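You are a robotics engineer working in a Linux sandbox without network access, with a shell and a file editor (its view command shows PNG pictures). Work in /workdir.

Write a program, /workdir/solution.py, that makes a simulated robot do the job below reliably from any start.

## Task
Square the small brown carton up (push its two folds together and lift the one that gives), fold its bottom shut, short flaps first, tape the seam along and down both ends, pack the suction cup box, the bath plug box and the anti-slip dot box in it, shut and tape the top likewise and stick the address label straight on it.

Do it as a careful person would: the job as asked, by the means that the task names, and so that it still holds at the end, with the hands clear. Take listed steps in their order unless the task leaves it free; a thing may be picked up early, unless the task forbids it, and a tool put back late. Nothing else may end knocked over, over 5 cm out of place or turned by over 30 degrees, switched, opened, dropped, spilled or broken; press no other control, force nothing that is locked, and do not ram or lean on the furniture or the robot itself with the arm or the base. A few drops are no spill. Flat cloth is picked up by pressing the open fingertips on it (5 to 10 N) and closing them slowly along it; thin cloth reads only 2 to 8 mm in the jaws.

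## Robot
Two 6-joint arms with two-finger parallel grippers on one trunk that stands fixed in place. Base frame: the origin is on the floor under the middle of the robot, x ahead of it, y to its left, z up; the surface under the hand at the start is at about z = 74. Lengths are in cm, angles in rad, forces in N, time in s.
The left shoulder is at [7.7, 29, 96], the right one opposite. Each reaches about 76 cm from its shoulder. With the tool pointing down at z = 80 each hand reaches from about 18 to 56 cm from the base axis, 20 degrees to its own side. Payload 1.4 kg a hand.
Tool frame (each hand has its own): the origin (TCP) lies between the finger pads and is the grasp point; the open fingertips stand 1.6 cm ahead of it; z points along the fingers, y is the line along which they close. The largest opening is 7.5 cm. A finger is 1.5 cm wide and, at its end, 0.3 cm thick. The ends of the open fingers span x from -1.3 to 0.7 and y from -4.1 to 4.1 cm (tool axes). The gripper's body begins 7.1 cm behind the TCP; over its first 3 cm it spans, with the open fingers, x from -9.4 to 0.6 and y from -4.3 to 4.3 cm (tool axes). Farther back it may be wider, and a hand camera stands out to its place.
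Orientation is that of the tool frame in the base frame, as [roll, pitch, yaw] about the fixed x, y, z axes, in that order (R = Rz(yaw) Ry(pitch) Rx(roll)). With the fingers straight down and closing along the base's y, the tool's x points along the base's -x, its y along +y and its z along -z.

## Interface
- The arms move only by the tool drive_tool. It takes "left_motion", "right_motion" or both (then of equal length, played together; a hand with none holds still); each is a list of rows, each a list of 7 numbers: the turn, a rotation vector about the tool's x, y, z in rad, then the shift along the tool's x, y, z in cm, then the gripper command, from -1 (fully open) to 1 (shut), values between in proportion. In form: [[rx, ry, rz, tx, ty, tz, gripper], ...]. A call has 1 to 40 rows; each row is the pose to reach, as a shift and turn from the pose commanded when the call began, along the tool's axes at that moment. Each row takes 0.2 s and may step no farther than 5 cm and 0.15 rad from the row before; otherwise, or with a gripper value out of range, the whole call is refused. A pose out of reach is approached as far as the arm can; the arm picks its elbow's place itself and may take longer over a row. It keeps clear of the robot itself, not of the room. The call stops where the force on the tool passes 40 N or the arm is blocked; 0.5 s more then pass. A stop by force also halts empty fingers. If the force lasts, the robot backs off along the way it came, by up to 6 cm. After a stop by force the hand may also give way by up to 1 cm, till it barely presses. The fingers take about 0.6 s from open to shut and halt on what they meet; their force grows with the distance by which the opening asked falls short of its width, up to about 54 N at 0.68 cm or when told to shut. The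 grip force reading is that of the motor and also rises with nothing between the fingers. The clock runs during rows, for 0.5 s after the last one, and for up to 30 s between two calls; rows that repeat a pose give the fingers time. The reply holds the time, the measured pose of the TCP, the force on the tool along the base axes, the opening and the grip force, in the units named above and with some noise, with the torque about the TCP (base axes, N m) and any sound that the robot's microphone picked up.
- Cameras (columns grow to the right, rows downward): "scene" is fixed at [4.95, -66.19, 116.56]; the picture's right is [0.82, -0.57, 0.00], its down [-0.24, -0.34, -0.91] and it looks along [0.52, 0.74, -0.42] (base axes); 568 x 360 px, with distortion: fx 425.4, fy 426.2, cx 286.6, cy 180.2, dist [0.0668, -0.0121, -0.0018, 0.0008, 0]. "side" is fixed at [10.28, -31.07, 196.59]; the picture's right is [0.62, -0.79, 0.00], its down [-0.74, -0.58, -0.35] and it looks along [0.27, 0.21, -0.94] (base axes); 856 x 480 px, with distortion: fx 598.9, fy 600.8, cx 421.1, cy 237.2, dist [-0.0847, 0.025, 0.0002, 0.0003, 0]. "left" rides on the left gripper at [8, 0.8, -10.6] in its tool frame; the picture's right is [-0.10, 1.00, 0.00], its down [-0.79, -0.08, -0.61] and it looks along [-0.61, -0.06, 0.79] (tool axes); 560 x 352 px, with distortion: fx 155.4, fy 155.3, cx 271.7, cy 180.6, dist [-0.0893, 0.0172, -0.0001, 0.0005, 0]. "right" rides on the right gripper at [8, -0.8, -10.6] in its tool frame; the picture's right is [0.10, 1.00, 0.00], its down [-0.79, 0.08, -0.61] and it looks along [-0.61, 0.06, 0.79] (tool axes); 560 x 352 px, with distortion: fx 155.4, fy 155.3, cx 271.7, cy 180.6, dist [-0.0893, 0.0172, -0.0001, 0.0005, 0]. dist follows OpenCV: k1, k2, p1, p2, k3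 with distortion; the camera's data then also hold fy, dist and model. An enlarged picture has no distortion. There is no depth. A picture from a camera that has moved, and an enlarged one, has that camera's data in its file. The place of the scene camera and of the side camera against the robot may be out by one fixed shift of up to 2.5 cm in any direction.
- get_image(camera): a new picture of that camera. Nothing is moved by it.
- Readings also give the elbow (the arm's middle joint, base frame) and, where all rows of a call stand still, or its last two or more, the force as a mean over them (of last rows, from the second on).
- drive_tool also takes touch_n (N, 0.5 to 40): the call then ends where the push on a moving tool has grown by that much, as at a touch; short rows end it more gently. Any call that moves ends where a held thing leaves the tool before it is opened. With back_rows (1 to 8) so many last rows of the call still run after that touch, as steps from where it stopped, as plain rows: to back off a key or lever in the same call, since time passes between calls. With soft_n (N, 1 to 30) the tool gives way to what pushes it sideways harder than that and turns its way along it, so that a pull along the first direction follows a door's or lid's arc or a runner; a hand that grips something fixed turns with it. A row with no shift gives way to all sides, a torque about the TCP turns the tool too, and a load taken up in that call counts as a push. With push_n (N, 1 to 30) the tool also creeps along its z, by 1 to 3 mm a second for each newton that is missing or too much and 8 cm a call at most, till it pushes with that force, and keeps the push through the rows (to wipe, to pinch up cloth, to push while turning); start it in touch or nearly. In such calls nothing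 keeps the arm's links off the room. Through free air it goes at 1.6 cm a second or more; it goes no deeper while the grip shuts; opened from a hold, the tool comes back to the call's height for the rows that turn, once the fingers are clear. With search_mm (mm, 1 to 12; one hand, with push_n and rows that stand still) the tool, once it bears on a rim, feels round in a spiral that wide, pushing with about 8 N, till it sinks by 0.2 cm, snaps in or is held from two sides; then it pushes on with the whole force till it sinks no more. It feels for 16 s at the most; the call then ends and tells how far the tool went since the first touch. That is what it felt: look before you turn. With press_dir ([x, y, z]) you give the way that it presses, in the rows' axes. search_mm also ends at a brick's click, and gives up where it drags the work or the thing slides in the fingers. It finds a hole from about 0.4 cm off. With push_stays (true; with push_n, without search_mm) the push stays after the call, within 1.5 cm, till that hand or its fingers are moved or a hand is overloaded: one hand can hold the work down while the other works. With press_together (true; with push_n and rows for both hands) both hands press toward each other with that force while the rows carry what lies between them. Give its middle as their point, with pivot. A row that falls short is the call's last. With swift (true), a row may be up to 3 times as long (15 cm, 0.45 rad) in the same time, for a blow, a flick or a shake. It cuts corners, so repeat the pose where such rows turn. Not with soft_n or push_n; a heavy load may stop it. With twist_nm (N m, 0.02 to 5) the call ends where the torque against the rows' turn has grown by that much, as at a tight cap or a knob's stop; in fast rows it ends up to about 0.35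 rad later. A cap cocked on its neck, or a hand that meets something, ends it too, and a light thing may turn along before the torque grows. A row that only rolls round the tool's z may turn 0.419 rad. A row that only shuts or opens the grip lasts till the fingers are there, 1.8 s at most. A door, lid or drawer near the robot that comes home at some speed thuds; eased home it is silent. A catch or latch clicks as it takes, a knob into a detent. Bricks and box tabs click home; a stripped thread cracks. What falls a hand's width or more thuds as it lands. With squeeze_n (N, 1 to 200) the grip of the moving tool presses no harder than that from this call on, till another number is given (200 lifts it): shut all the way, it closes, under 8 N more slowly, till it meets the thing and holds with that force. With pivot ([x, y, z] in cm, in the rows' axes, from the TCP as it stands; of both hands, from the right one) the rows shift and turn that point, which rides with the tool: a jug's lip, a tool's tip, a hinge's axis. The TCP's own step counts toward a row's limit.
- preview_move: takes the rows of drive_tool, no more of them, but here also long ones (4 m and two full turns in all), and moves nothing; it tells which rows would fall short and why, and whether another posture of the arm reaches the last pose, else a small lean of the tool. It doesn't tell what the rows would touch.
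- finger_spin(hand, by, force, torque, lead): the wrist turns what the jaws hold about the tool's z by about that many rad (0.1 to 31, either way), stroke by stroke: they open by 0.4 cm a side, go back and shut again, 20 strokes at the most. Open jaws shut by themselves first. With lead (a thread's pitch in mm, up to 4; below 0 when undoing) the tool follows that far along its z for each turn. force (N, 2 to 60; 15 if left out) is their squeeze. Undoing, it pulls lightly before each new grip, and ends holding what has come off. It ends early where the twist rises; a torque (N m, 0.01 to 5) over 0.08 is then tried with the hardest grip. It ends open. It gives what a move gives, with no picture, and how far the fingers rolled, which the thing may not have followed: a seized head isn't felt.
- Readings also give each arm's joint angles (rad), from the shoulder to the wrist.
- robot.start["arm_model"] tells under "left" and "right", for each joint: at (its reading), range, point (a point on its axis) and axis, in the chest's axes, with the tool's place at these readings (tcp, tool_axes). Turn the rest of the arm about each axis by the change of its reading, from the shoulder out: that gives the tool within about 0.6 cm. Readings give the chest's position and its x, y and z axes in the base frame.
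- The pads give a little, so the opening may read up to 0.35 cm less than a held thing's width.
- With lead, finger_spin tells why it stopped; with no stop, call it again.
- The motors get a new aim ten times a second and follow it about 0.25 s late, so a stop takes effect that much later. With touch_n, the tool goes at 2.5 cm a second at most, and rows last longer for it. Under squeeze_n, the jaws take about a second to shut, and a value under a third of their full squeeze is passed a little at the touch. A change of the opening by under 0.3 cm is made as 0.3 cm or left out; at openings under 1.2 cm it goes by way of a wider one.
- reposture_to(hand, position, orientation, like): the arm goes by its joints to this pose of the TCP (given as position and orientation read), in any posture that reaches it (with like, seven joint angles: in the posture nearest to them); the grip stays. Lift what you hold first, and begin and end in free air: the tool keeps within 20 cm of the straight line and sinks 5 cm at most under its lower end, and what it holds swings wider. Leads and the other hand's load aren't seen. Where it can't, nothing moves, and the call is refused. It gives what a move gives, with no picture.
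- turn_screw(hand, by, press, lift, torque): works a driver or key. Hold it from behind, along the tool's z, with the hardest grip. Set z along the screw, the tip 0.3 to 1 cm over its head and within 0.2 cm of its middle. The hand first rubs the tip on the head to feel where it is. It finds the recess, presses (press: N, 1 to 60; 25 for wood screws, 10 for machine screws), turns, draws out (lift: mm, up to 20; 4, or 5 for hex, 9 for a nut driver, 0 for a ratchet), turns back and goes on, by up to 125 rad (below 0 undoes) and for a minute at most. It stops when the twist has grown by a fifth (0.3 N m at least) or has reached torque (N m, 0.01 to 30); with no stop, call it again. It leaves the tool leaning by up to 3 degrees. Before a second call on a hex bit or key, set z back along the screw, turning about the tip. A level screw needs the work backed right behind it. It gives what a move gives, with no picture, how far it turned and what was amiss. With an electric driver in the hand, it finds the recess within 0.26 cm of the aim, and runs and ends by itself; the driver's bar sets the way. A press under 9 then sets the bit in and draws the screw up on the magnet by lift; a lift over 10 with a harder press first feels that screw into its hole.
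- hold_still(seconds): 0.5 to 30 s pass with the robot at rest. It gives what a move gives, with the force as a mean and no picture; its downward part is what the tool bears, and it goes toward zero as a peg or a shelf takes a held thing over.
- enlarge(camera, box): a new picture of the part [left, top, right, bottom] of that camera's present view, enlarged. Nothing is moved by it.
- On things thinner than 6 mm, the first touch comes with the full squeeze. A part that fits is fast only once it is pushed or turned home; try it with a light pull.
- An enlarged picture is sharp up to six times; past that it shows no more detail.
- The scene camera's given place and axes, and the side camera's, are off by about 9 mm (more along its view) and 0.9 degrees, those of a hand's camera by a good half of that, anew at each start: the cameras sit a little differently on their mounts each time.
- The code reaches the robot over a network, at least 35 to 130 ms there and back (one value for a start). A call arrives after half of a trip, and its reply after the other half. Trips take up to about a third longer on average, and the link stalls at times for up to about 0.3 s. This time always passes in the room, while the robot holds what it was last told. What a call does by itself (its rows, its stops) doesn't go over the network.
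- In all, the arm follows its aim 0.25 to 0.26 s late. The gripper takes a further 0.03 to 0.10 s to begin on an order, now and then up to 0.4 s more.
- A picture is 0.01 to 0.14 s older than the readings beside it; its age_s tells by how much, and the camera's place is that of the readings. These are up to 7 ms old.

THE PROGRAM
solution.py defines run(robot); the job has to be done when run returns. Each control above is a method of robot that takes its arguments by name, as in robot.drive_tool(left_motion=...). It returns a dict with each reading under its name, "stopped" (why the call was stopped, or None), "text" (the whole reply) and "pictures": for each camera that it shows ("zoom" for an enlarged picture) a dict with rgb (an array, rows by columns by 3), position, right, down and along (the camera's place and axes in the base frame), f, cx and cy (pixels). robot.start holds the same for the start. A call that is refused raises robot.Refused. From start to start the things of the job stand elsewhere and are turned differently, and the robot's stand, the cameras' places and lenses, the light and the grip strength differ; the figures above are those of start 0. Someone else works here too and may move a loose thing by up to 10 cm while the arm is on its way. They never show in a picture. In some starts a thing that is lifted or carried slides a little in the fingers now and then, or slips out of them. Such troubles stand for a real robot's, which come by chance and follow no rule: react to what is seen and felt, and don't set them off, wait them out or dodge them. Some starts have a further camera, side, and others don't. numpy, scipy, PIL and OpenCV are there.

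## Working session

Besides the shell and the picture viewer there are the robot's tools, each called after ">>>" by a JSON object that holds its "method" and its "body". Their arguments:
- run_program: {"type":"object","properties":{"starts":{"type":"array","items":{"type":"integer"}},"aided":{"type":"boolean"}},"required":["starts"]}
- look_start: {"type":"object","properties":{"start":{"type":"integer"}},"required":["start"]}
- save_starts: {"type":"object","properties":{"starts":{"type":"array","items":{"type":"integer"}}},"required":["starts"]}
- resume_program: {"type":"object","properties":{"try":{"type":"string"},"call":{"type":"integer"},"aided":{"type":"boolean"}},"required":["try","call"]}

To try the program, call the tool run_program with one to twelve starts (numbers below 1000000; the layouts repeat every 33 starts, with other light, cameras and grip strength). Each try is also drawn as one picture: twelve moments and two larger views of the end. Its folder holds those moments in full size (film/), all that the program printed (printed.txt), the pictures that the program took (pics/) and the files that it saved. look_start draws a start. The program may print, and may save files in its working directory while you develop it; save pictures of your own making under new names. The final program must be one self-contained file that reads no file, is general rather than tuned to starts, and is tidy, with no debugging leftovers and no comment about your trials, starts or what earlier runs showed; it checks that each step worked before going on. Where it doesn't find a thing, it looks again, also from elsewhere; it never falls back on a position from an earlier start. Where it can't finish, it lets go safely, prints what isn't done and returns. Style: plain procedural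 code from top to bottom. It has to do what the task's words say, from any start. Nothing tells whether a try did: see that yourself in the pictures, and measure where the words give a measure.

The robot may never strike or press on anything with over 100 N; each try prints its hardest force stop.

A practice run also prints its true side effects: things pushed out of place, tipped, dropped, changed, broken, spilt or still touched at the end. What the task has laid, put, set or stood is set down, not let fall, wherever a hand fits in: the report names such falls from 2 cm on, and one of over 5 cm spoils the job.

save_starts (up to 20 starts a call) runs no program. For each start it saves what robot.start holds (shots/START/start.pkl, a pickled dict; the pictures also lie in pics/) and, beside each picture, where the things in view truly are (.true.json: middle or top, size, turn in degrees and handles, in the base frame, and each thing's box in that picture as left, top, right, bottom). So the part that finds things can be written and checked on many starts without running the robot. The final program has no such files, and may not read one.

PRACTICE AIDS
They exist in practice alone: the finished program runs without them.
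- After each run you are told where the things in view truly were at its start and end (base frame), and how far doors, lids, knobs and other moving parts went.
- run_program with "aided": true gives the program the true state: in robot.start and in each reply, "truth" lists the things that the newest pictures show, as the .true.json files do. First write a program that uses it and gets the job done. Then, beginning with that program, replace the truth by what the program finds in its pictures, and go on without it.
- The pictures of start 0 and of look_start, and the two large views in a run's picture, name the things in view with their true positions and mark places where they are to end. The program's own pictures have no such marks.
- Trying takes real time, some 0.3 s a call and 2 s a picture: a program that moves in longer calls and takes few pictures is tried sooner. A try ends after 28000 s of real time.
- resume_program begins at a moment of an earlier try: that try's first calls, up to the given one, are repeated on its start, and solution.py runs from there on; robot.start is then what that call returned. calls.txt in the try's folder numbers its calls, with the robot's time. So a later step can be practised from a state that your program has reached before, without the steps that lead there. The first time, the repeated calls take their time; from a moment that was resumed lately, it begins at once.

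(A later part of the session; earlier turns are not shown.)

>>> {"method": "run_program", "body": {"starts": [394,395,396,397,398,399,400,401,402,403,404,405]}}

```text
start 394: the program ran to its end; ended at 1163 s after 633 calls; force stops 0; side effects: none; picture: runs/088_start394/film.png
truly, at the start (base frame, cm): suction cup box middle [37.6, 27.2, 75.8], turned 68.0 degrees; small brown carton inside top [38.6, -7.8, 81.8], turned -95.0 degrees; bath plug box middle [58.7, 11.9, 75.5], turned 73.0 degrees; anti-slip dot box middle [46.9, 22.9, 75.3], turned -89.0 degrees; address label middle [70.6, 5.3, 81.5], turned -79.0 degrees; small brown carton front bottom flap middle [34.1, -7.4, 74.2], turned to 0.0 degrees (shut 90.0, open 0.0); small brown carton left bottom flap middle [34.8, -4.0, 74.8], turned to 0.0 degrees (shut 90.0, open 0.0); small brown carton back bottom flap middle [32.9, -22.4, 75.1], turned to 0.0 degrees (shut 90.0, open 0.0); small brown carton left wall middle [43.3, -4.7, 74.8], turned to 2.0 degrees (shut 90.0, open 0.0); small brown carton back wall middle [41.8, -23.1, 75.1], turned to 178.0 degrees (shut 90.0, open 0.0); small brown carton right bottom flap middle [33.0, -25.9, 74.4], turned to -0.0 degrees (shut 90.0, open 0.0); small brown carton right wall middle [41.5, -26.6, 74.4], turned to 2.0 degrees (shut 90.0, open 0.0); small brown carton left top flap middle [51.8, -5.4, 74.8], turned to 0.0 degrees (shut 90.0, open 0.0); small brown carton front top flap middle [51.9, -8.9, 74.2], turned to 0.0 degrees (shut 90.0, open 0.0); small brown carton back top flap middle [50.6, -23.8, 75.1], turned to 0.0 degrees (shut 90.0, open 0.0); small brown carton right top flap middle [49.9, -27.3, 74.4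], turned to -0.0 degrees (shut 90.0, open 0.0)
truly, at the end (base frame, cm): small brown carton middle [54.7, -4.7, 79.2], turned -39.0 degrees; suction cup box middle [44.4, -8.7, 76.5], turned 144.0 degrees; small brown carton inside top [50.0, -10.7, 74.8], turned -39.0 degrees; bath plug box middle [57.5, -11.3, 76.2], turned -33.0 degrees; anti-slip dot box middle [48.9, -5.1, 76.0], turned 145.0 degrees; address label middle [70.6, 5.3, 81.5], turned -79.0 degrees; door lever middle [16.5, 46.3, 102.1], turned to -0.0 degrees (shut 0.0, open 40.0); small brown carton back top flap middle [45.8, -16.8, 88.1], turned to 4.5 degrees (shut 90.0, open 0.0); small brown carton back wall middle [45.7, -17.1, 79.2], turned to 92.5 degrees (shut 90.0, open 0.0); small brown carton left top flap middle [41.5, -4.0, 87.7], turned to 1.4 degrees (shut 90.0, open 0.0); small brown carton right top flap middle [58.9, -17.8, 87.7], turned to 1.4 degrees (shut 90.0, open 0.0); small brown carton back bottom flap middle [48.0, -14.1, 74.2], turned to 90.0 degrees (shut 90.0, open 0.0); small brown carton left wall middle [41.5, -3.9, 79.2], turned to 87.5 degrees (shut 90.0, open 0.0); small brown carton right wall middle [58.9, -17.9, 79.2], turned to 87.5 degrees (shut 90.0, open 0.0); small brown carton front top flap middle [54.7, -4.7, 88.1], turned to 0.7 degrees (shut 90.0, open 0.0); small brown carton left bottom flap middle [44.5, -6.2, 74.5], turned to 89.7 degrees (shut 90.0, open 0.0)
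truly, parts that move: small brown carton front bottom flap turns from 90 (shut) to 0 (open) degrees: 0 at the start, -9.2 to 90.7 on the way, 90 at the end; small brown carton left bottom flap turns from 90 (shut) to 0 (open) degrees: 0 at the start, 0 to 166.1 on the way, 89.7 at the end; small brown carton back bottom flap turns from 90 (shut) to 0 (open) degrees: 0 at the start, -9.3 to 90.7 on the way, 90 at the end; small brown carton left wall turns from 90 (shut) to 0 (open) degrees: 2 at the start, 2 to 135 on the way, 87.5 at the end; small brown carton back wall turns from 90 (shut) to 0 (open) degrees: 178 at the start, 45 to 178 on the way, 92.5 at the end; small brown carton right bottom flap turns from 90 (shut) to 0 (open) degrees: -0 at the start, -0 to 165.9 on the way, 89.7 at the end; small brown carton right wall turns from 90 (shut) to 0 (open) degrees: 2 at the start, 2 to 135 on the way, 87.5 at the end; small brown carton left top flap turns from 90 (shut) to 0 (open) degrees: 0 at the start, 0 to 2.6 on the way, 1.4 at the end
Could not fold the short top flaps: the fingers missed the short flaps.
Could not fold the short top flaps: the fingers missed the short flaps.
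Could not fold the short top flaps: the fingers missed the short flaps.
Could not fold the short top flaps: the fingers missed the short flaps.
Could not fold the short top flaps: the fingers missed the short flaps.
Could not fold the short top flaps: the fingers missed the short flaps.
Not done: fold the short top flaps; fold the long top flaps; tape the top; put the tape gun back; take the label; stick the label on; take the hands clear.

start 395: the program ran to its end; ended at 1273 s after 636 calls; force stops 0; side effects: none; picture: runs/088_start395/film.png
truly, at the start (base frame, cm): suction cup box middle [45.8, 5.9, 75.8], turned -5.0 degrees; small brown carton inside top [42.6, -16.9, 81.8], turned -78.0 degrees; bath plug box middle [55.3, 19.9, 75.5], turned -82.0 degrees; anti-slip dot box middle [49.3, 34.0, 75.3], turned -49.0 degrees; address label middle [67.9, 12.2, 81.5], turned -102.0 degrees; small brown carton left bottom flap middle [37.9, -14.3, 74.8], turned to 0.0 degrees (shut 90.0, open 0.0); small brown carton front bottom flap middle [38.3, -17.8, 74.2], turned to 0.0 degrees (shut 90.0, open 0.0); small brown carton left wall middle [46.2, -12.6, 74.8], turned to 2.0 degrees (shut 90.0, open 0.0); small brown carton left top flap middle [54.5, -10.8, 74.8], turned to 0.0 degrees (shut 90.0, open 0.0); small brown carton back bottom flap middle [41.4, -32.5, 75.1], turned to 0.0 degrees (shut 90.0, open 0.0); small brown carton front top flap middle [55.7, -14.1, 74.2], turned to 0.0 degrees (shut 90.0, open 0.0); small brown carton back wall middle [50.1, -30.7, 75.1], turned to 178.0 degrees (shut 90.0, open 0.0); small brown carton right bottom flap middle [42.5, -35.8, 74.4], turned to -0.0 degrees (shut 90.0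, open 0.0); small brown carton right wall middle [50.8, -34.1, 74.4], turned to 2.0 degrees (shut 90.0, open 0.0); small brown carton back top flap middle [58.8, -28.8, 75.1], turned to 0.0 degrees (shut 90.0, open 0.0); door lever middle [19.2, 50.4, 102.1], turned to -0.0 degrees (shut 0.0, open 40.0)
truly, at the end (base frame, cm): small brown carton middle [45.1, -0.7, 79.2], turned -30.0 degrees; address label middle [39.9, -10.0, 84.5], turned -120.0 degrees; door lever middle [19.2, 50.4, 102.1], turned to -0.0 degrees (shut 0.0, open 40.0); small brown carton back top flap middle [39.7, -10.9, 84.3], turned to 90.3 degrees (shut 90.0, open 0.0); small brown carton back wall middle [37.8, -14.2, 79.2], turned to 91.7 degrees (shut 90.0, open 0.0); small brown carton right top flap middle [47.8, -11.2, 83.9], turned to 90.0 degrees (shut 90.0, open 0.0); small brown carton left top flap middle [35.1, -3.7, 83.9], turned to 90.0 degrees (shut 90.0, open 0.0); small brown carton back bottom flap middle [39.7, -10.9, 74.2], turned to 90.0 degrees (shut 90.0, open 0.0); small brown carton front top flap middle [43.2, -4.0, 84.3], turned to 90.2 degrees (shut 90.0, open 0.0); small brown carton right wall middle [51.2, -13.0, 79.2], turned to 88.3 degrees (shut 90.0, open 0.0); small brown carton left wall middle [31.8, -1.9, 79.2], turned to 88.3 degrees (shut 90.0, open 0.0); blue tape gun middle [57.1, -52.9, 76.9], turned -5.0 degrees
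truly, parts that move: small brown carton left bottom flap turns from 90 (shut) to 0 (open) degrees: 0 at the start, 0 to 165.5 on the way, 89.8 at the end; small brown carton front bottom flap turns from 90 (shut) to 0 (open) degrees: 0 at the start, -2.6 to 90.5 on the way, 90.2 at the end; small brown carton left wall turns from 90 (shut) to 0 (open) degrees: 2 at the start, 2 to 135 on the way, 88.3 at the end; small brown carton left top flap turns from 90 (shut) to 0 (open) degrees: 0 at the start, -0.2 to 149.5 on the way, 90 at the end; small brown carton back bottom flap turns from 90 (shut) to 0 (open) degrees: 0 at the start, -7.7 to 90.4 on the way, 90 at the end; small brown carton front top flap turns from 90 (shut) to 0 (open) degrees: 0 at the start, -6.6 to 90.3 on the way, 90.2 at the end; small brown carton back wall turns from 90 (shut) to 0 (open) degrees: 178 at the start, 45 to 178 on the way, 91.7 at the end; small brown carton right bottom flap turns from 90 (shut) to 0 (open) degrees: -0 at the start, -0 to 163 on the way, 89.8 at the end
Could not tape the bottom: the gun slipped from the fingers.
Could not turn the carton over: the fingers missed the bath plug box.
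The carton is packed, taped and labelled.

start 396: the program ran to its end; ended at 1115 s after 611 calls; force stops 0; side effects: none; picture: runs/088_start396/film.png
truly, at the start (base frame, cm): small brown carton middle [44.2, -6.8, 74.2], turned -87.0 degrees; suction cup box middle [30.2, 14.2, 75.8], turned -61.0 degrees; small brown carton inside top [39.8, -7.0, 81.8], turned -87.0 degrees; bath plug box middle [47.3, 17.1, 75.5], turned 116.0 degrees; anti-slip dot box middle [32.8, 26.1, 75.3], turned 164.0 degrees; address label middle [60.8, 14.3, 81.5], turned -78.0 degrees; small brown carton left bottom flap middle [35.6, -3.7, 74.8], turned to 0.0 degrees (shut 90.0, open 0.0); small brown carton front bottom flap middle [35.4, -7.3, 74.2], turned to 0.0 degrees (shut 90.0, open 0.0); small brown carton back bottom flap middle [36.1, -22.2, 75.1], turned to 0.0 degrees (shut 90.0, open 0.0); small brown carton left wall middle [44.1, -3.3, 74.8], turned to 2.0 degrees (shut 90.0, open 0.0); small brown carton right bottom flap middle [36.6, -25.7, 74.4], turned to -0.0 degrees (shut 90.0, open 0.0); small brown carton left top flap middle [52.6, -2.9, 74.8], turned to 0.0 degrees (shut 90.0, open 0.0); small brown carton back wall middle [44.9, -21.8, 75.1], turned to 178.0 degrees (shut 90.0, open 0.0); label feeder middle [64.1, 15.0, 77.7], turned -78.0 degrees; small brown carton right wall middle [45.1, -25.3, 74.4], turned to 2.0 degrees (shut 90.0, open 0.0); small brown carton front top flap middle [53.1, -6.4, 74.2], turned to 0.0 degrees (shut 90.0, open 0.0)
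truly, at the end (base frame, cm): small brown carton middle [45.8, -0.6, 79.2], turned -33.0 degrees; address label middle [40.3, -9.7, 84.5], turned -123.0 degrees; small brown carton back top flap middle [39.9, -10.5, 84.3], turned to 90.3 degrees (shut 90.0, open 0.0); small brown carton back wall middle [37.8, -13.7, 79.2], turned to 92.5 degrees (shut 90.0, open 0.0); small brown carton right top flap middle [47.9, -11.3, 83.9], turned to 90.0 degrees (shut 90.0, open 0.0); small brown carton left top flap middle [35.7, -3.0, 83.9], turned to 90.0 degrees (shut 90.0, open 0.0); small brown carton back bottom flap middle [39.9, -10.5, 74.2], turned to 90.0 degrees (shut 90.0, open 0.0); small brown carton right wall middle [51.1, -13.3, 79.2], turned to 87.5 degrees (shut 90.0, open 0.0); small brown carton front top flap middle [43.7, -3.8, 84.3], turned to 90.2 degrees (shut 90.0, open 0.0); small brown carton left wall middle [32.5, -1.0, 79.2], turned to 87.5 degrees (shut 90.0, open 0.0); blue tape gun middle [55.8, -48.0, 76.9], turned 13.0 degrees; spare tape roll middle [60.0, 42.9, 76.4], turned -177.0 degrees; label feeder middle [64.1, 15.0, 77.7], turned -78.0 degrees; spare tape roll middle [68.6, 32.4, 76.4], turned -177.0 degrees
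truly, parts that move: small brown carton left bottom flap turns from 90 (shut) to 0 (open) degrees: 0 at the start, 0 to 164.3 on the way, 89.9 at the end; small brown carton front bottom flap turns from 90 (shut) to 0 (open) degrees: 0 at the start, -4.4 to 90.6 on the way, 90.2 at the end; small brown carton back bottom flap turns from 90 (shut) to 0 (open) degrees: 0 at the start, -8.4 to 90.6 on the way, 90 at the end; small brown carton left wall turns from 90 (shut) to 0 (open) degrees: 2 at the start, 2 to 135 on the way, 87.5 at the end; small brown carton right bottom flap turns from 90 (shut) to 0 (open) degrees: -0 at the start, -0 to 165.5 on the way, 89.9 at the end; small brown carton left top flap turns from 90 (shut) to 0 (open) degrees: 0 at the start, 0 to 149.2 on the way, 90 at the end; small brown carton back wall turns from 90 (shut) to 0 (open) degrees: 178 at the start, 45 to 178 on the way, 92.5 at the end; small brown carton right wall turns from 90 (shut) to 0 (open) degrees: 2 at the start, 2 to 135 on the way, 87.5 at the end
Could not pack the anti-slip dot box: the anti-slip dot box slipped from the fingers.
Could not pack the anti-slip dot box: the anti-slip dot box slipped from the fingers.
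The carton is packed, taped and labelled.

start 397: the program ran to its end; ended at 1078 s after 554 calls; force stops 0; side effects: none; picture: runs/088_start397/film.png
truly, at the start (base frame, cm): suction cup box middle [36.8, 41.9, 75.8], turned -62.0 degrees; small brown carton inside top [39.5, 13.2, 81.8], turned -50.0 degrees; bath plug box middle [23.5, 46.1, 75.5], turned 48.0 degrees; anti-slip dot box middle [26.0, 30.5, 75.3], turned -86.0 degrees; address label middle [49.9, 45.3, 81.5], turned -48.0 degrees; small brown carton front bottom flap middle [36.1, 10.3, 74.2], turned to 0.0 degrees (shut 90.0, open 0.0); small brown carton left bottom flap middle [34.2, 13.3, 74.8], turned to 0.0 degrees (shut 90.0, open 0.0); small brown carton back bottom flap middle [45.7, -1.2, 75.1], turned to 0.0 degrees (shut 90.0, open 0.0); small brown carton left wall middle [40.7, 18.7, 74.8], turned to 2.0 degrees (shut 90.0, open 0.0); small brown carton right bottom flap middle [48.3, -3.6, 74.4], turned to -0.0 degrees (shut 90.0, open 0.0); small brown carton back wall middle [52.6, 4.5, 75.1], turned to 178.0 degrees (shut 90.0, open 0.0); small brown carton left top flap middle [47.3, 24.2, 74.8], turned to 0.0 degrees (shut 90.0, open 0.0); small brown carton right wall middle [54.8, 1.8, 74.4], turned to 2.0 degrees (shut 90.0, open 0.0); label feeder middle [52.3, 47.5, 77.7], turned -48.0 degrees; small brown carton front top flap middle [49.8, 21.7, 74.2], turned to 0.0 degrees (shut 90.0, open 0.0); small brown carton back top flap middle [59.4, 10.2, 75.1], turned to 0.0 degrees (shut 90.0, open 0.0)
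truly, at the end (base frame, cm): small brown carton middle [48.0, 18.0, 79.2], turned -26.0 degrees; address label middle [43.4, 8.4, 84.5], turned -116.0 degrees; small brown carton left top flap middle [38.2, 14.4, 83.9], turned to 90.0 degrees (shut 90.0, open 0.0); small brown carton left wall middle [34.8, 15.9, 79.2], turned to 88.0 degrees (shut 90.0, open 0.0); small brown carton front top flap middle [46.3, 14.6, 84.3], turned to 90.2 degrees (shut 90.0, open 0.0); small brown carton back top flap middle [43.3, 7.4, 84.3], turned to 90.3 degrees (shut 90.0, open 0.0); label feeder middle [52.3, 47.5, 77.7], turned -47.0 degrees; small brown carton right top flap middle [51.4, 7.6, 83.9], turned to 90.0 degrees (shut 90.0, open 0.0); small brown carton back wall middle [41.6, 4.0, 79.2], turned to 92.0 degrees (shut 90.0, open 0.0); small brown carton back bottom flap middle [43.3, 7.4, 74.2], turned to 90.0 degrees (shut 90.0, open 0.0); spare tape roll middle [31.8, 66.9, 76.4], turned -139.0 degrees; spare tape roll middle [45.0, 64.0, 76.4], turned -139.0 degrees; small brown carton right wall middle [54.8, 6.0, 79.2], turned to 88.0 degrees (shut 90.0, open 0.0)
truly, parts that move: small brown carton front bottom flap turns from 90 (shut) to 0 (open) degrees: 0 at the start, 0 to 90.5 on the way, 90 at the end; small brown carton left bottom flap turns from 90 (shut) to 0 (open) degrees: 0 at the start, 0 to 161.1 on the way, 89.9 at the end; small brown carton back bottom flap turns from 90 (shut) to 0 (open) degrees: 0 at the start, -8.8 to 90.5 on the way, 90 at the end; small brown carton left wall turns from 90 (shut) to 0 (open) degrees: 2 at the start, 2 to 135 on the way, 88 at the end; small brown carton right bottom flap turns from 90 (shut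) to 0 (open) degrees: -0 at the start, -0 to 165 on the way, 89.8 at the end; small brown carton back wall turns from 90 (shut) to 0 (open) degrees: 178 at the start, 45 to 178 on the way, 92 at the end; small brown carton left top flap turns from 90 (shut) to 0 (open) degrees: 0 at the start, 0 to 149.4 on the way, 90 at the end; small brown carton right wall turns from 90 (shut) to 0 (open) degrees: 2 at the start, 2 to 135 on the way, 88 at the end
The carton is packed, taped and labelled.

start 398: the program ran to its end; ended at 594 s after 243 calls; force stops 0; side effects: none; picture: runs/088_start398/film.png
truly, at the start (base frame, cm): small brown carton middle [47.0, 17.4, 74.2], turned -54.0 degrees; suction cup box middle [23.5, 34.5, 75.8], turned 117.0 degrees; small brown carton inside top [43.4, 14.8, 81.8], turned -54.0 degrees; bath plug box middle [35.6, 35.3, 75.5], turned 142.0 degrees; anti-slip dot box middle [23.1, 54.2, 75.3], turned 54.0 degrees; address label middle [44.2, 45.6, 81.5], turned -30.0 degrees; label feeder middle [45.9, 48.5, 77.7], turned -30.0 degrees; small brown carton front bottom flap middle [39.8, 12.2, 74.2], turned to 0.0 degrees (shut 90.0, open 0.0); small brown carton left bottom flap middle [38.0, 15.3, 74.8], turned to 0.0 degrees (shut 90.0, open 0.0); small brown carton back bottom flap middle [48.6, 0.1, 75.1], turned to 0.0 degrees (shut 90.0, open 0.0); small brown carton left wall middle [44.9, 20.3, 74.8], turned to 2.0 degrees (shut 90.0, open 0.0); small brown carton right bottom flap middle [50.9, -2.5, 74.4], turned to -0.0 degrees (shut 90.0, open 0.0); small brown carton left top flap middle [51.8, 25.3, 74.8], turned to 0.0 degrees (shut 90.0, open 0.0); small brown carton front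 top flap middle [54.2, 22.6, 74.2], turned to 0.0 degrees (shut 90.0, open 0.0); small brown carton back wall middle [55.8, 5.3, 75.1], turned to 178.0 degrees (shut 90.0, open 0.0); small brown carton right wall middle [57.8, 2.4, 74.4], turned to 2.0 degrees (shut 90.0, open 0.0)
truly, at the end (base frame, cm): small brown carton middle [46.7, 2.2, 86.6], turned -27.0 degrees; suction cup box middle [23.5, 34.5, 75.8], turned 117.0 degrees; small brown carton inside top [50.2, 9.1, 91.1], turned -27.0 degrees; bath plug box middle [28.8, 46.6, 75.5], turned -120.0 degrees; anti-slip dot box middle [23.1, 54.2, 75.3], turned 54.0 degrees; address label middle [44.2, 45.6, 81.5], turned -30.0 degrees; small brown carton left wall middle [40.5, 14.0, 86.6], turned to 87.4 degrees (shut 90.0, open 0.0); small brown carton left bottom flap middle [43.8, 12.2, 91.0], turned to 95.1 degrees (shut 90.0, open 0.0); small brown carton left top flap middle [40.6, 14.0, 78.2], turned to 1.3 degrees (shut 90.0, open 0.0); small brown carton back bottom flap middle [52.8, 12.9, 94.0], turned to 53.4 degrees (shut 90.0, open 0.0); label feeder middle [45.9, 48.5, 77.7], turned -30.0 degrees; small brown carton back wall middle [54.2, 15.6, 86.6], turned to 92.6 degrees (shut 90.0, open 0.0); small brown carton front bottom flap middle [48.1, 5.0, 94.0], turned to 53.3 degrees (shut 90.0, open 0.0); small brown carton right bottom flap middle [57.1, 5.7, 90.7], turned to 98.6 degrees (shut 90.0, open 0.0); small brown carton front top flap middle [46.7, 2.3, 77.8], turned to 1.4 degrees (shut 90.0, open 0.0); small brown carton right wall middle [60.4, 3.8, 86.6], turned to 87.4 degrees (shut 90.0, open 0.0)
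truly, parts that move: small brown carton front bottom flap turns from 90 (shut) to 0 (open) degrees: 0 at the start, 0 to 90.5 on the way, 53.3 at the end; small brown carton left bottom flap turns from 90 (shut) to 0 (open) degrees: 0 at the start, 0 to 161.7 on the way, 95.1 at the end; small brown carton back bottom flap turns from 90 (shut) to 0 (open) degrees: 0 at the start, -8.6 to 90.5 on the way, 53.4 at the end; small brown carton left wall turns from 90 (shut) to 0 (open) degrees: 2 at the start, 2 to 135 on the way, 87.4 at the end; small brown carton right bottom flap turns from 90 (shut) to 0 (open) degrees: -0 at the start, -0 to 168.7 on the way, 98.6 at the end; small brown carton left top flap turns from 90 (shut) to 0 (open) degrees: 0 at the start, 0 to 5.2 on the way, 1.3 at the end; small brown carton front top flap turns from 90 (shut) to 0 (open) degrees: 0 at the start, -0.4 to 2.4 on the way, 1.4 at the end; small brown carton back wall turns from 90 (shut) to 0 (open) degrees: 178 at the start, 45 to 178 on the way, 92.6 at the end
Could not tape the bottom: the gun slipped from the fingers.
Could not tape the bottom: the gun is out of reach.
Could not tape the bottom: the gun is out of reach.
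Could not tape the bottom: the gun is out of reach.
Could not tape the bottom: the gun is out of reach.
Could not tape the bottom: the gun is out of reach.
Not done: tape the bottom; turn the carton over; pack the bath plug box; pack the suction cup box; pack the anti-slip dot box; fold the short top flaps; fold the long top flaps; tape the top; put the tape gun back; take the label; stick the label on; take the hands clear.

start 399: the program ran to its end; ended at 1000 s after 557 calls; force stops 0; side effects: none; picture: runs/088_start399/film.png
truly, at the start (base frame, cm): suction cup box middle [35.9, 9.5, 75.8], turned 148.0 degrees; small brown carton inside top [46.9, -8.0, 81.8], turned -91.0 degrees; bath plug box middle [50.8, 10.2, 75.5], turned 12.0 degrees; anti-slip dot box middle [37.9, 26.4, 75.3], turned 142.0 degrees; address label middle [64.6, 13.0, 81.5], turned -91.0 degrees; small brown carton front bottom flap middle [42.4, -7.9, 74.2], turned to 0.0 degrees (shut 90.0, open 0.0); small brown carton left bottom flap middle [42.9, -4.4, 74.8], turned to 0.0 degrees (shut 90.0, open 0.0); small brown carton back bottom flap middle [42.1, -22.9, 75.1], turned to 0.0 degrees (shut 90.0, open 0.0); small brown carton right bottom flap middle [42.4, -26.4, 74.4], turned to -0.0 degrees (shut 90.0, open 0.0); small brown carton left wall middle [51.4, -4.6, 74.8], turned to 2.0 degrees (shut 90.0, open 0.0); small brown carton back wall middle [51.0, -23.1, 75.1], turned to 178.0 degrees (shut 90.0, open 0.0); small brown carton right wall middle [50.9, -26.7, 74.4], turned to 2.0 degrees (shut 90.0, open 0.0); small brown carton left top flap middle [59.9, -4.8, 74.8], turned to 0.0 degrees (shut 90.0, open 0.0); small brown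 carton front top flap middle [60.2, -8.4, 74.2], turned to 0.0 degrees (shut 90.0, open 0.0); small brown carton back top flap middle [59.8, -23.3, 75.1], turned to 0.0 degrees (shut 90.0, open 0.0); label feeder middle [67.9, 13.0, 77.7], turned -91.0 degrees
truly, at the end (base frame, cm): small brown carton middle [43.9, -1.9, 79.2], turned -38.0 degrees; address label middle [37.3, -10.3, 84.5], turned -127.0 degrees; door lever middle [15.6, 51.5, 102.1], turned to -0.0 degrees (shut 0.0, open 40.0); small brown carton back top flap middle [36.9, -11.1, 84.3], turned to 90.2 degrees (shut 90.0, open 0.0); small brown carton back wall middle [34.6, -14.2, 79.2], turned to 90.9 degrees (shut 90.0, open 0.0); small brown carton right top flap middle [45.0, -12.6, 83.9], turned to 89.9 degrees (shut 90.0, open 0.0); small brown carton right wall middle [48.0, -14.9, 79.2], turned to 89.1 degrees (shut 90.0, open 0.0); small brown carton left top flap middle [33.5, -3.5, 83.9], turned to 89.9 degrees (shut 90.0, open 0.0); small brown carton front top flap middle [41.5, -4.9, 84.3], turned to 90.2 degrees (shut 90.0, open 0.0); small brown carton back bottom flap middle [36.9, -11.1, 74.2], turned to 90.0 degrees (shut 90.0, open 0.0); blue tape gun middle [49.2, -50.3, 76.9], turned 9.0 degrees; small brown carton left wall middle [30.4, -1.2, 79.2], turned to 89.1 degrees (shut 90.0, open 0.0)
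truly, parts that move: small brown carton front bottom flap turns from 90 (shut) to 0 (open) degrees: 0 at the start, -2 to 90.5 on the way, 90 at the end; small brown carton left bottom flap turns from 90 (shut) to 0 (open) degrees: 0 at the start, 0 to 164.3 on the way, 89.9 at the end; small brown carton back bottom flap turns from 90 (shut) to 0 (open) degrees: 0 at the start, -8.2 to 90.6 on the way, 90 at the end; small brown carton right bottom flap turns from 90 (shut) to 0 (open) degrees: -0 at the start, -1.1 to 166.6 on the way, 89.9 at the end; small brown carton left wall turns from 90 (shut) to 0 (open) degrees: 2 at the start, 2 to 135 on the way, 89.1 at the end; small brown carton back wall turns from 90 (shut) to 0 (open) degrees: 178 at the start, 45 to 178 on the way, 90.9 at the end; small brown carton right wall turns from 90 (shut) to 0 (open) degrees: 2 at the start, 2 to 135 on the way, 89.1 at the end; small brown carton left top flap turns from 90 (shut) to 0 (open) degrees: 0 at the start, -2.5 to 149.2 on the way, 89.9 at the end
The carton is packed, taped and labelled.

start 400: the program ran to its end; ended at 1080 s after 561 calls; force stops 0; side effects: none; picture: runs/088_start400/film.png
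truly, at the start (base frame, cm): suction cup box middle [38.0, 22.9, 75.8], turned 35.0 degrees; small brown carton inside top [42.9, -4.2, 81.8], turned -99.0 degrees; bath plug box middle [54.8, 29.9, 75.5], turned -126.0 degrees; anti-slip dot box middle [34.6, 39.7, 75.3], turned 34.0 degrees; address label middle [67.3, 22.6, 81.5], turned -103.0 degrees; small brown carton front bottom flap middle [38.5, -3.5, 74.2], turned to 0.0 degrees (shut 90.0, open 0.0); small brown carton left bottom flap middle [39.4, -0.1, 74.8], turned to 0.0 degrees (shut 90.0, open 0.0); small brown carton back bottom flap middle [36.2, -18.3, 75.1], turned to 0.0 degrees (shut 90.0, open 0.0); small brown carton left wall middle [47.8, -1.4, 74.8], turned to 2.0 degrees (shut 90.0, open 0.0); small brown carton right bottom flap middle [36.0, -21.8, 74.4], turned to -0.0 degrees (shut 90.0, open 0.0); small brown carton back wall middle [45.0, -19.7, 75.1], turned to 178.0 degrees (shut 90.0, open 0.0); small brown carton right wall middle [44.4, -23.2, 74.4], turned to 2.0 degrees (shut 90.0, open 0.0); small brown carton left top flap middle [56.2, -2.7, 74.8], turned to 0.0 degrees (shut 90.0, open 0.0); small brown carton front top flap middle [56.1, -6.2, 74.2], turned to 0.0 degrees (shut 90.0, open 0.0); small brown carton back top flap middle [53.7, -21.0, 75.1], turned to 0.0 degrees (shut 90.0, open 0.0); small brown carton right top flap middle [52.8, -24.4, 74.4], turned to -0.0 degrees (shut 90.0, open 0.0)
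truly, at the end (base frame, cm): small brown carton middle [45.4, -3.4, 79.2], turned -31.0 degrees; address label middle [40.4, -12.7, 84.5], turned -121.0 degrees; small brown carton back top flap middle [39.9, -13.6, 84.3], turned to 90.3 degrees (shut 90.0, open 0.0); small brown carton back wall middle [37.9, -16.8, 79.2], turned to 92.6 degrees (shut 90.0, open 0.0); small brown carton right top flap middle [47.8, -14.1, 83.9], turned to 89.9 degrees (shut 90.0, open 0.0); door lever middle [11.4, 57.2, 102.1], turned to -0.0 degrees (shut 0.0, open 40.0); small brown carton left top flap middle [35.4, -6.2, 83.9], turned to 89.9 degrees (shut 90.0, open 0.0); small brown carton front top flap middle [43.4, -6.7, 84.3], turned to 90.2 degrees (shut 90.0, open 0.0); small brown carton back bottom flap middle [39.9, -13.6, 74.2], turned to 90.0 degrees (shut 90.0, open 0.0); small brown carton right wall middle [51.2, -15.9, 79.2], turned to 87.4 degrees (shut 90.0, open 0.0); small brown carton left wall middle [32.1, -4.3, 79.2], turned to 87.4 degrees (shut 90.0, open 0.0); blue tape gun middle [58.3, -40.9, 76.9], turned -1.0 degrees
truly, parts that move: small brown carton front bottom flap turns from 90 (shut) to 0 (open) degrees: 0 at the start, -2.4 to 90.7 on the way, 90.2 at the end; small brown carton left bottom flap turns from 90 (shut) to 0 (open) degrees: 0 at the start, 0 to 166 on the way, 89.9 at the end; small brown carton back bottom flap turns from 90 (shut) to 0 (open) degrees: 0 at the start, -8.4 to 90.7 on the way, 90 at the end; small brown carton left wall turns from 90 (shut) to 0 (open) degrees: 2 at the start, 2 to 135 on the way, 87.4 at the end; small brown carton right bottom flap turns from 90 (shut) to 0 (open) degrees: -0 at the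 start, -0 to 165.5 on the way, 89.9 at the end; small brown carton back wall turns from 90 (shut) to 0 (open) degrees: 178 at the start, 45 to 178 on the way, 92.6 at the end; small brown carton right wall turns from 90 (shut) to 0 (open) degrees: 2 at the start, 2 to 135 on the way, 87.4 at the end; small brown carton left top flap turns from 90 (shut) to 0 (open) degrees: 0 at the start, 0 to 149.5 on the way, 89.9 at the end
Could not pack the bath plug box: the bath plug box was moved.
The carton is packed, taped and labelled.

start 401: the program ran to its end; ended at 405 s after 142 calls; force stops 0; side effects: none; picture: runs/088_start401/film.png
truly, at the start (base frame, cm): suction cup box middle [28.8, 26.1, 75.8], turned 138.0 degrees; small brown carton inside top [47.0, 23.1, 81.8], turned -63.0 degrees; bath plug box middle [34.3, 36.9, 75.5], turned 14.0 degrees; anti-slip dot box middle [22.4, 60.5, 75.3], turned -77.0 degrees; address label middle [44.4, 48.9, 81.5], turned -30.0 degrees; small brown carton left bottom flap middle [41.8, 24.4, 74.8], turned to 0.0 degrees (shut 90.0, open 0.0); small brown carton front bottom flap middle [43.1, 21.1, 74.2], turned to 0.0 degrees (shut 90.0, open 0.0); small brown carton left wall middle [49.4, 28.2, 74.8], turned to 2.0 degrees (shut 90.0, open 0.0); small brown carton back bottom flap middle [49.8, 7.7, 75.1], turned to 0.0 degrees (shut 90.0, open 0.0); label feeder middle [46.0, 51.8, 77.7], turned -30.0 degrees; small brown carton left top flap middle [57.0, 32.1, 74.8], turned to 0.0 degrees (shut 90.0, open 0.0); small brown carton back wall middle [57.7, 11.7, 75.1], turned to 178.0 degrees (shut 90.0, open 0.0); small brown carton front top flap middle [58.9, 29.1, 74.2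], turned to 0.0 degrees (shut 90.0, open 0.0)
truly, at the end (base frame, cm): small brown carton middle [46.1, 22.5, 74.2], turned -56.0 degrees; suction cup box middle [25.8, 43.6, 75.8], turned -120.0 degrees; small brown carton inside top [42.4, 20.0, 81.8], turned -56.0 degrees; bath plug box middle [31.6, 52.6, 75.5], turned -29.0 degrees; anti-slip dot box middle [22.4, 60.5, 75.3], turned -77.0 degrees; address label middle [44.4, 48.9, 81.5], turned -30.0 degrees; small brown carton left bottom flap middle [35.3, 23.2, 80.5], turned to 0.0 degrees (shut 90.0, open 0.0); small brown carton left wall middle [42.3, 28.0, 80.5], turned to 53.5 degrees (shut 90.0, open 0.0); small brown carton left top flap middle [49.3, 32.8, 80.5], turned to 0.0 degrees (shut 90.0, open 0.0); small brown carton back bottom flap middle [43.8, 10.1, 86.6], turned to 0.0 degrees (shut 90.0, open 0.0); small brown carton back wall middle [51.1, 15.1, 86.6], turned to 126.5 degrees (shut 90.0, open 0.0); small brown carton front bottom flap middle [38.8, 17.5, 74.2], turned to 0.3 degrees (shut 90.0, open 0.0); label feeder middle [46.0, 51.8, 77.7], turned -30.0 degrees; small brown carton back top flap middle [58.5, 20.1, 86.6], turned to 0.0 degrees (shut 90.0, open 0.0); small brown carton front top flap middle [53.4, 27.5, 74.2], turned to 0.2 degrees (shut 90.0, open 0.0); small brown carton right bottom flap middle [47.9, 4.8, 80.3], turned to 0.0 degrees (shut 90.0, open 0.0)
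truly, parts that move: small brown carton left bottom flap turns from 90 (shut) to 0 (open) degrees: 0 at the start, 0 to 0 on the way, 0 at the end; small brown carton front bottom flap turns from 90 (shut) to 0 (open) degrees: 0 at the start, 0 to 0.3 on the way, 0.3 at the end; small brown carton left wall turns from 90 (shut) to 0 (open) degrees: 2 at the start, 2 to 107.2 on the way, 53.5 at the end; small brown carton back bottom flap turns from 90 (shut) to 0 (open) degrees: 0 at the start, 0 to 0 on the way, 0 at the end; small brown carton left top flap turns from 90 (shut) to 0 (open) degrees: 0 at the start, 0 to 0 on the way, 0 at the end; small brown carton back wall turns from 90 (shut) to 0 (open) degrees: 178 at the start, 72.8 to 178 on the way, 126.5 at the end; small brown carton front top flap turns from 90 (shut) to 0 (open) degrees: 0 at the start, 0 to 0.2 on the way, 0.2 at the end; small brown carton right bottom flap turns from 90 (shut) to 0 (open) degrees: -0 at the start, -0 to -0 on the way, 0 at the end
Could not square the carton up: a pose is out of the right arm's reach.
Could not square the carton up: a pose is out of the right arm's reach.
Could not square the carton up: a pose is out of the right arm's reach.
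Could not square the carton up: a pose is out of the right arm's reach.
Could not square the carton up: a pose is out of the right arm's reach.
Could not square the carton up: a pose is out of the right arm's reach.
Not done: square the carton up; fold the short bottom flaps; fold the long bottom flaps; tape the bottom; turn the carton over; pack the bath plug box; pack the suction cup box; pack the anti-slip dot box; fold the short top flaps; fold the long top flaps; tape the top; put the tape gun back; take the label; stick the label on; take the hands clear.

start 402: the program ran to its end; ended at 957 s after 536 calls; force stops 0; side effects: none; picture: runs/088_start402/film.png
truly, at the start (base frame, cm): suction cup box middle [27.3, 21.3, 75.8], turned -141.0 degrees; small brown carton inside top [40.8, -1.4, 81.8], turned -83.0 degrees; bath plug box middle [32.0, 32.1, 75.5], turned 3.0 degrees; anti-slip dot box middle [45.2, 37.6, 75.3], turned 112.0 degrees; address label middle [55.5, 21.9, 81.5], turned -83.0 degrees; small brown carton front bottom flap middle [36.4, -1.9, 74.2], turned to 0.0 degrees (shut 90.0, open 0.0); small brown carton left bottom flap middle [36.4, 1.6, 74.8], turned to 0.0 degrees (shut 90.0, open 0.0); small brown carton back bottom flap middle [38.1, -16.8, 75.1], turned to 0.0 degrees (shut 90.0, open 0.0); small brown carton right bottom flap middle [38.9, -20.2, 74.4], turned to -0.0 degrees (shut 90.0, open 0.0); small brown carton left wall middle [44.8, 2.6, 74.8], turned to 2.0 degrees (shut 90.0, open 0.0); small brown carton back wall middle [46.9, -15.8, 75.1], turned to 178.0 degrees (shut 90.0, open 0.0); small brown carton right wall middle [47.3, -19.3, 74.4], turned to 2.0 degrees (shut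 90.0, open 0.0); small brown carton left top flap middle [53.3, 3.6, 74.8], turned to 0.0 degrees (shut 90.0, open 0.0); small brown carton front top flap middle [54.0, 0.1, 74.2], turned to 0.0 degrees (shut 90.0, open 0.0); small brown carton back top flap middle [55.7, -14.8, 75.1], turned to 0.0 degrees (shut 90.0, open 0.0); small brown carton right top flap middle [55.8, -18.3, 74.4], turned to -0.0 degrees (shut 90.0, open 0.0)
truly, at the end (base frame, cm): small brown carton middle [44.3, -1.5, 79.2], turned -37.0 degrees; address label middle [38.2, -10.2, 84.5], turned -127.0 degrees; small brown carton back top flap middle [37.8, -11.0, 84.3], turned to 90.3 degrees (shut 90.0, open 0.0); small brown carton back wall middle [35.5, -14.1, 79.2], turned to 91.5 degrees (shut 90.0, open 0.0); small brown carton right top flap middle [45.8, -12.2, 83.9], turned to 90.0 degrees (shut 90.0, open 0.0); blue tape gun middle [49.0, -43.1, 76.9], turned 16.0 degrees; small brown carton right wall middle [48.9, -14.5, 79.2], turned to 88.5 degrees (shut 90.0, open 0.0); small brown carton left top flap middle [34.0, -3.3, 83.9], turned to 90.0 degrees (shut 90.0, open 0.0); small brown carton back bottom flap middle [37.8, -11.0, 74.2], turned to 90.0 degrees (shut 90.0, open 0.0); small brown carton front top flap middle [42.1, -4.6, 84.3], turned to 90.2 degrees (shut 90.0, open 0.0); small brown carton left wall middle [30.9, -1.1, 79.2], turned to 88.5 degrees (shut 90.0, open 0.0); label feeder middle [58.8, 22.3, 77.7], turned -83.0 degrees; spare tape roll middle [56.7, 48.2, 76.4], turned -173.0 degrees; spare tape roll middle [65.9, 38.2, 76.4], turned -173.0 degrees
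truly, parts that move: small brown carton front bottom flap turns from 90 (shut) to 0 (open) degrees: 0 at the start, -2.6 to 90.6 on the way, 90 at the end; small brown carton left bottom flap turns from 90 (shut) to 0 (open) degrees: 0 at the start, 0 to 162.8 on the way, 89.9 at the end; small brown carton back bottom flap turns from 90 (shut) to 0 (open) degrees: 0 at the start, -8 to 90.7 on the way, 90 at the end; small brown carton right bottom flap turns from 90 (shut) to 0 (open) degrees: -0 at the start, -1.4 to 163.5 on the way, 89.9 at the end; small brown carton left wall turns from 90 (shut) to 0 (open) degrees: 2 at the start, 2 to 135 on the way, 88.5 at the end; small brown carton back wall turns from 90 (shut) to 0 (open) degrees: 178 at the start, 45 to 178 on the way, 91.5 at the end; small brown carton right wall turns from 90 (shut) to 0 (open) degrees: 2 at the start, 2 to 135 on the way, 88.5 at the end; small brown carton left top flap turns from 90 (shut) to 0 (open) degrees: 0 at the start, 0 to 149.2 on the way, 90 at the end
The carton is packed, taped and labelled.

start 403: the program ran to its end; ended at 1076 s after 586 calls; force stops 0; side effects: none; picture: runs/088_start403/film.png
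truly, at the start (base frame, cm): small brown carton middle [47.7, -16.3, 74.2], turned -96.0 degrees; suction cup box middle [58.8, 19.8, 75.8], turned 174.0 degrees; small brown carton inside top [43.3, -15.8, 81.8], turned -96.0 degrees; bath plug box middle [53.3, 7.2, 75.5], turned 154.0 degrees; anti-slip dot box middle [41.0, 26.1, 75.3], turned -57.0 degrees; address label middle [62.8, 3.6, 81.5], turned -96.0 degrees; small brown carton left bottom flap middle [39.7, -11.8, 74.8], turned to 0.0 degrees (shut 90.0, open 0.0); small brown carton front bottom flap middle [38.9, -15.3, 74.2], turned to 0.0 degrees (shut 90.0, open 0.0); small brown carton back bottom flap middle [37.2, -30.2, 75.1], turned to 0.0 degrees (shut 90.0, open 0.0); small brown carton left wall middle [48.1, -12.8, 74.8], turned to 2.0 degrees (shut 90.0, open 0.0); small brown carton right bottom flap middle [37.2, -33.7, 74.4], turned to -0.0 degrees (shut 90.0, open 0.0); small brown carton back wall middle [46.0, -31.2, 75.1], turned to 178.0 degrees (shut 90.0, open 0.0); small brown carton right wall middle [45.6, -34.7, 74.4], turned to 2.0 degrees (shut 90.0, open 0.0); small brown carton left top flap middle [56.5, -13.8, 74.8], turned to 0.0 degrees (shut 90.0, open 0.0); small brown carton front top flap middle [56.5, -17.3, 74.2], turned to 0.0 degrees (shut 90.0, open 0.0); small brown carton back top flap middle [54.8, -32.2, 75.1], turned to 0.0 degrees (shut 90.0, open 0.0)
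truly, at the end (base frame, cm): small brown carton middle [44.0, -0.9, 79.2], turned -39.0 degrees; address label middle [37.5, -9.0, 84.5], turned -130.0 degrees; door lever middle [17.4, 46.2, 102.1], turned to -0.0 degrees (shut 0.0, open 40.0); small brown carton back top flap middle [37.0, -10.1, 84.3], turned to 90.3 degrees (shut 90.0, open 0.0); small brown carton back wall middle [34.6, -13.0, 79.2], turned to 91.4 degrees (shut 90.0, open 0.0); small brown carton right top flap middle [45.0, -11.7, 83.9], turned to 89.9 degrees (shut 90.0, open 0.0); small brown carton right wall middle [48.0, -14.0, 79.2], turned to 88.6 degrees (shut 90.0, open 0.0); small brown carton left top flap middle [33.7, -2.3, 83.9], turned to 90.0 degrees (shut 90.0, open 0.0); small brown carton left wall middle [30.6, 0.1, 79.2], turned to 88.6 degrees (shut 90.0, open 0.0); small brown carton back bottom flap middle [37.0, -10.1, 74.2], turned to 90.0 degrees (shut 90.0, open 0.0); small brown carton front top flap middle [41.6, -3.9, 84.3], turned to 90.2 degrees (shut 90.0, open 0.0); blue tape gun middle [41.9, -57.8, 76.9], turned 4.0 degrees; leaflet middle [69.3, -29.3, 87.3], turned -97.0 degrees
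truly, parts that move: small brown carton left bottom flap turns from 90 (shut) to 0 (open) degrees: 0 at the start, 0 to 163.5 on the way, 89.7 at the end; small brown carton front bottom flap turns from 90 (shut) to 0 (open) degrees: 0 at the start, -3.3 to 90.7 on the way, 90.2 at the end; small brown carton back bottom flap turns from 90 (shut) to 0 (open) degrees: 0 at the start, -9 to 90.7 on the way, 90 at the end; small brown carton left wall turns from 90 (shut) to 0 (open) degrees: 2 at the start, 2 to 135 on the way, 88.6 at the end; small brown carton right bottom flap turns from 90 (shut) to 0 (open) degrees: -0 at the start, -0 to 165.1 on the way, 89.9 at the end; small brown carton back wall turns from 90 (shut) to 0 (open) degrees: 178 at the start, 45 to 178 on the way, 91.4 at the end; small brown carton right wall turns from 90 (shut) to 0 (open) degrees: 2 at the start, 2 to 135 on the way, 88.6 at the end; small brown carton left top flap turns from 90 (shut) to 0 (open) degrees: 0 at the start, -0.5 to 149.2 on the way, 90 at the end
Could not pack the bath plug box: the bath plug box was moved.
Could not pack the bath plug box: the bath plug box slipped from the fingers.
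The carton is packed, taped and labelled.

start 404: the program ran to its end; ended at 1078 s after 594 calls; force stops 0; side effects: none; picture: runs/088_start404/film.png
truly, at the start (base frame, cm): suction cup box middle [43.9, 37.2, 75.8], turned 104.0 degrees; small brown carton inside top [43.2, -6.5, 81.8], turned -93.0 degrees; bath plug box middle [33.0, 13.1, 75.5], turned -102.0 degrees; anti-slip dot box middle [48.4, 16.9, 75.3], turned -138.0 degrees; address label middle [61.8, 13.9, 81.5], turned -93.0 degrees; small brown carton front bottom flap middle [38.8, -6.3, 74.2], turned to 0.0 degrees (shut 90.0, open 0.0); small brown carton left bottom flap middle [39.4, -2.8, 74.8], turned to 0.0 degrees (shut 90.0, open 0.0); small brown carton back bottom flap middle [37.9, -21.2, 75.1], turned to 0.0 degrees (shut 90.0, open 0.0); small brown carton left wall middle [47.9, -3.3, 74.8], turned to 2.0 degrees (shut 90.0, open 0.0); small brown carton back wall middle [46.8, -21.8, 75.1], turned to 178.0 degrees (shut 90.0, open 0.0); small brown carton front top flap middle [56.6, -7.3, 74.2], turned to 0.0 degrees (shut 90.0, open 0.0); small brown carton left top flap middle [56.4, -3.8, 74.8], turned to 0.0 degrees (shut 90.0, open 0.0); small brown carton back top flap middle [55.7, -22.3, 75.1], turned to 0.0 degrees (shut 90.0, open 0.0); door lever middle [14.2, 54.0, 102.1], turned to -0.0 degrees (shut 0.0, open 40.0); label feeder middle [65.1, 13.7, 77.7], turned -93.0 degrees; leaflet middle [69.9, -18.7, 87.3], turned -93.0 degrees
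truly, at the end (base frame, cm): small brown carton middle [44.7, -4.4, 79.2], turned -41.0 degrees; address label middle [37.8, -12.3, 84.5], turned -131.0 degrees; small brown carton back top flap middle [37.4, -13.3, 84.3], turned to 90.3 degrees (shut 90.0, open 0.0); small brown carton back wall middle [34.8, -16.2, 79.2], turned to 91.6 degrees (shut 90.0, open 0.0); door lever middle [14.2, 54.0, 102.1], turned to -0.0 degrees (shut 0.0, open 40.0); small brown carton right top flap middle [45.2, -15.2, 83.9], turned to 90.0 degrees (shut 90.0, open 0.0); small brown carton right wall middle [48.2, -17.7, 79.2], turned to 88.4 degrees (shut 90.0, open 0.0); small brown carton left top flap middle [34.3, -5.3, 83.9], turned to 90.0 degrees (shut 90.0, open 0.0); blue tape gun middle [44.1, -48.6, 76.9], turned 7.0 degrees; small brown carton front top flap middle [42.2, -7.2, 84.3], turned to 89.9 degrees (shut 90.0, open 0.0); small brown carton left wall middle [31.4, -2.9, 79.2], turned to 88.4 degrees (shut 90.0, open 0.0); spare tape roll middle [67.5, 39.6, 76.4], turned 177.0 degrees; leaflet middle [70.0, -18.7, 87.3], turned -94.0 degrees
truly, parts that move: small brown carton front bottom flap turns from 90 (shut) to 0 (open) degrees: 0 at the start, -2.4 to 90.5 on the way, 90 at the end; small brown carton left bottom flap turns from 90 (shut) to 0 (open) degrees: 0 at the start, 0 to 165.6 on the way, 89.8 at the end; small brown carton back bottom flap turns from 90 (shut) to 0 (open) degrees: 0 at the start, -7.2 to 90.5 on the way, 90 at the end; small brown carton left wall turns from 90 (shut) to 0 (open) degrees: 2 at the start, 2 to 135 on the way, 88.4 at the end; small brown carton back wall turns from 90 (shut) to 0 (open) degrees: 178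 at the start, 45 to 178 on the way, 91.6 at the end; small brown carton front top flap turns from 90 (shut) to 0 (open) degrees: 0 at the start, -21.2 to 90.3 on the way, 89.9 at the end; small brown carton left top flap turns from 90 (shut) to 0 (open) degrees: 0 at the start, 0 to 149.5 on the way, 90 at the end; small brown carton back top flap turns from 90 (shut) to 0 (open) degrees: 0 at the start, -6.6 to 90.4 on the way, 90.3 at the end
Could not pack the suction cup box: the suction cup box slipped from the fingers.
Could not tape the top: the long flaps do not shut.
The carton is packed, taped and labelled.

start 405: the program ran to its end; ended at 1149 s after 595 calls; force stops 0; side effects: none; picture: runs/088_start405/film.png
truly, at the start (base frame, cm): suction cup box middle [45.0, 19.0, 75.8], turned -6.0 degrees; small brown carton inside top [47.8, 0.1, 81.8], turned -100.0 degrees; bath plug box middle [62.5, 26.6, 75.5], turned 174.0 degrees; anti-slip dot box middle [47.3, 42.9, 75.3], turned -18.0 degrees; address label middle [71.2, 27.9, 81.5], turned -86.0 degrees; small brown carton back bottom flap middle [40.9, -13.9, 75.1], turned to 0.0 degrees (shut 90.0, open 0.0); small brown carton front bottom flap middle [43.5, 0.9, 74.2], turned to 0.0 degrees (shut 90.0, open 0.0); small brown carton left bottom flap middle [44.5, 4.2, 74.8], turned to 0.0 degrees (shut 90.0, open 0.0); small brown carton back wall middle [49.7, -15.4, 75.1], turned to 178.0 degrees (shut 90.0, open 0.0); small brown carton left wall middle [52.8, 2.8, 74.8], turned to 2.0 degrees (shut 90.0, open 0.0); small brown carton back top flap middle [58.4, -17.0, 75.1], turned to 0.0 degrees (shut 90.0, open 0.0); small brown carton front top flap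 middle [61.0, -2.2, 74.2], turned to 0.0 degrees (shut 90.0, open 0.0); small brown carton left top flap middle [61.2, 1.3, 74.8], turned to 0.0 degrees (shut 90.0, open 0.0)
truly, at the end (base frame, cm): small brown carton middle [50.2, 5.5, 79.2], turned -34.0 degrees; address label middle [44.5, -3.6, 84.5], turned -123.0 degrees; small brown carton back wall middle [42.1, -7.6, 79.2], turned to 91.8 degrees (shut 90.0, open 0.0); small brown carton left wall middle [36.8, 5.1, 79.2], turned to 88.2 degrees (shut 90.0, open 0.0); small brown carton left top flap middle [40.0, 3.1, 83.9], turned to 90.0 degrees (shut 90.0, open 0.0); small brown carton back top flap middle [44.2, -4.4, 84.3], turned to 90.3 degrees (shut 90.0, open 0.0); small brown carton front top flap middle [48.1, 2.3, 84.3], turned to 90.2 degrees (shut 90.0, open 0.0); small brown carton right top flap middle [52.2, -5.2, 83.9], turned to 90.0 degrees (shut 90.0, open 0.0); blue tape gun middle [59.6, -40.0, 76.9], turned 2.0 degrees; small brown carton right wall middle [55.4, -7.2, 79.2], turned to 88.2 degrees (shut 90.0, open 0.0)
truly, parts that move: small brown carton back bottom flap turns from 90 (shut) to 0 (open) degrees: 0 at the start, -7.4 to 90.6 on the way, 90 at the end; small brown carton front bottom flap turns from 90 (shut) to 0 (open) degrees: 0 at the start, -1.5 to 90.6 on the way, 90.1 at the end; small brown carton left bottom flap turns from 90 (shut) to 0 (open) degrees: 0 at the start, 0 to 164.7 on the way, 89.7 at the end; small brown carton back wall turns from 90 (shut) to 0 (open) degrees: 178 at the start, 45 to 178 on the way, 91.8 at the end; small brown carton left wall turns from 90 (shut) to 0 (open) degrees: 2 at the start, 2 to 135 on the way, 88.2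 at the end; small brown carton back top flap turns from 90 (shut) to 0 (open) degrees: 0 at the start, -0.4 to 90.3 on the way, 90.3 at the end; small brown carton front top flap turns from 90 (shut) to 0 (open) degrees: 0 at the start, -7.1 to 90.3 on the way, 90.2 at the end; small brown carton left top flap turns from 90 (shut) to 0 (open) degrees: 0 at the start, -0.2 to 149.7 on the way, 90 at the end
The carton is packed, taped and labelled.
```

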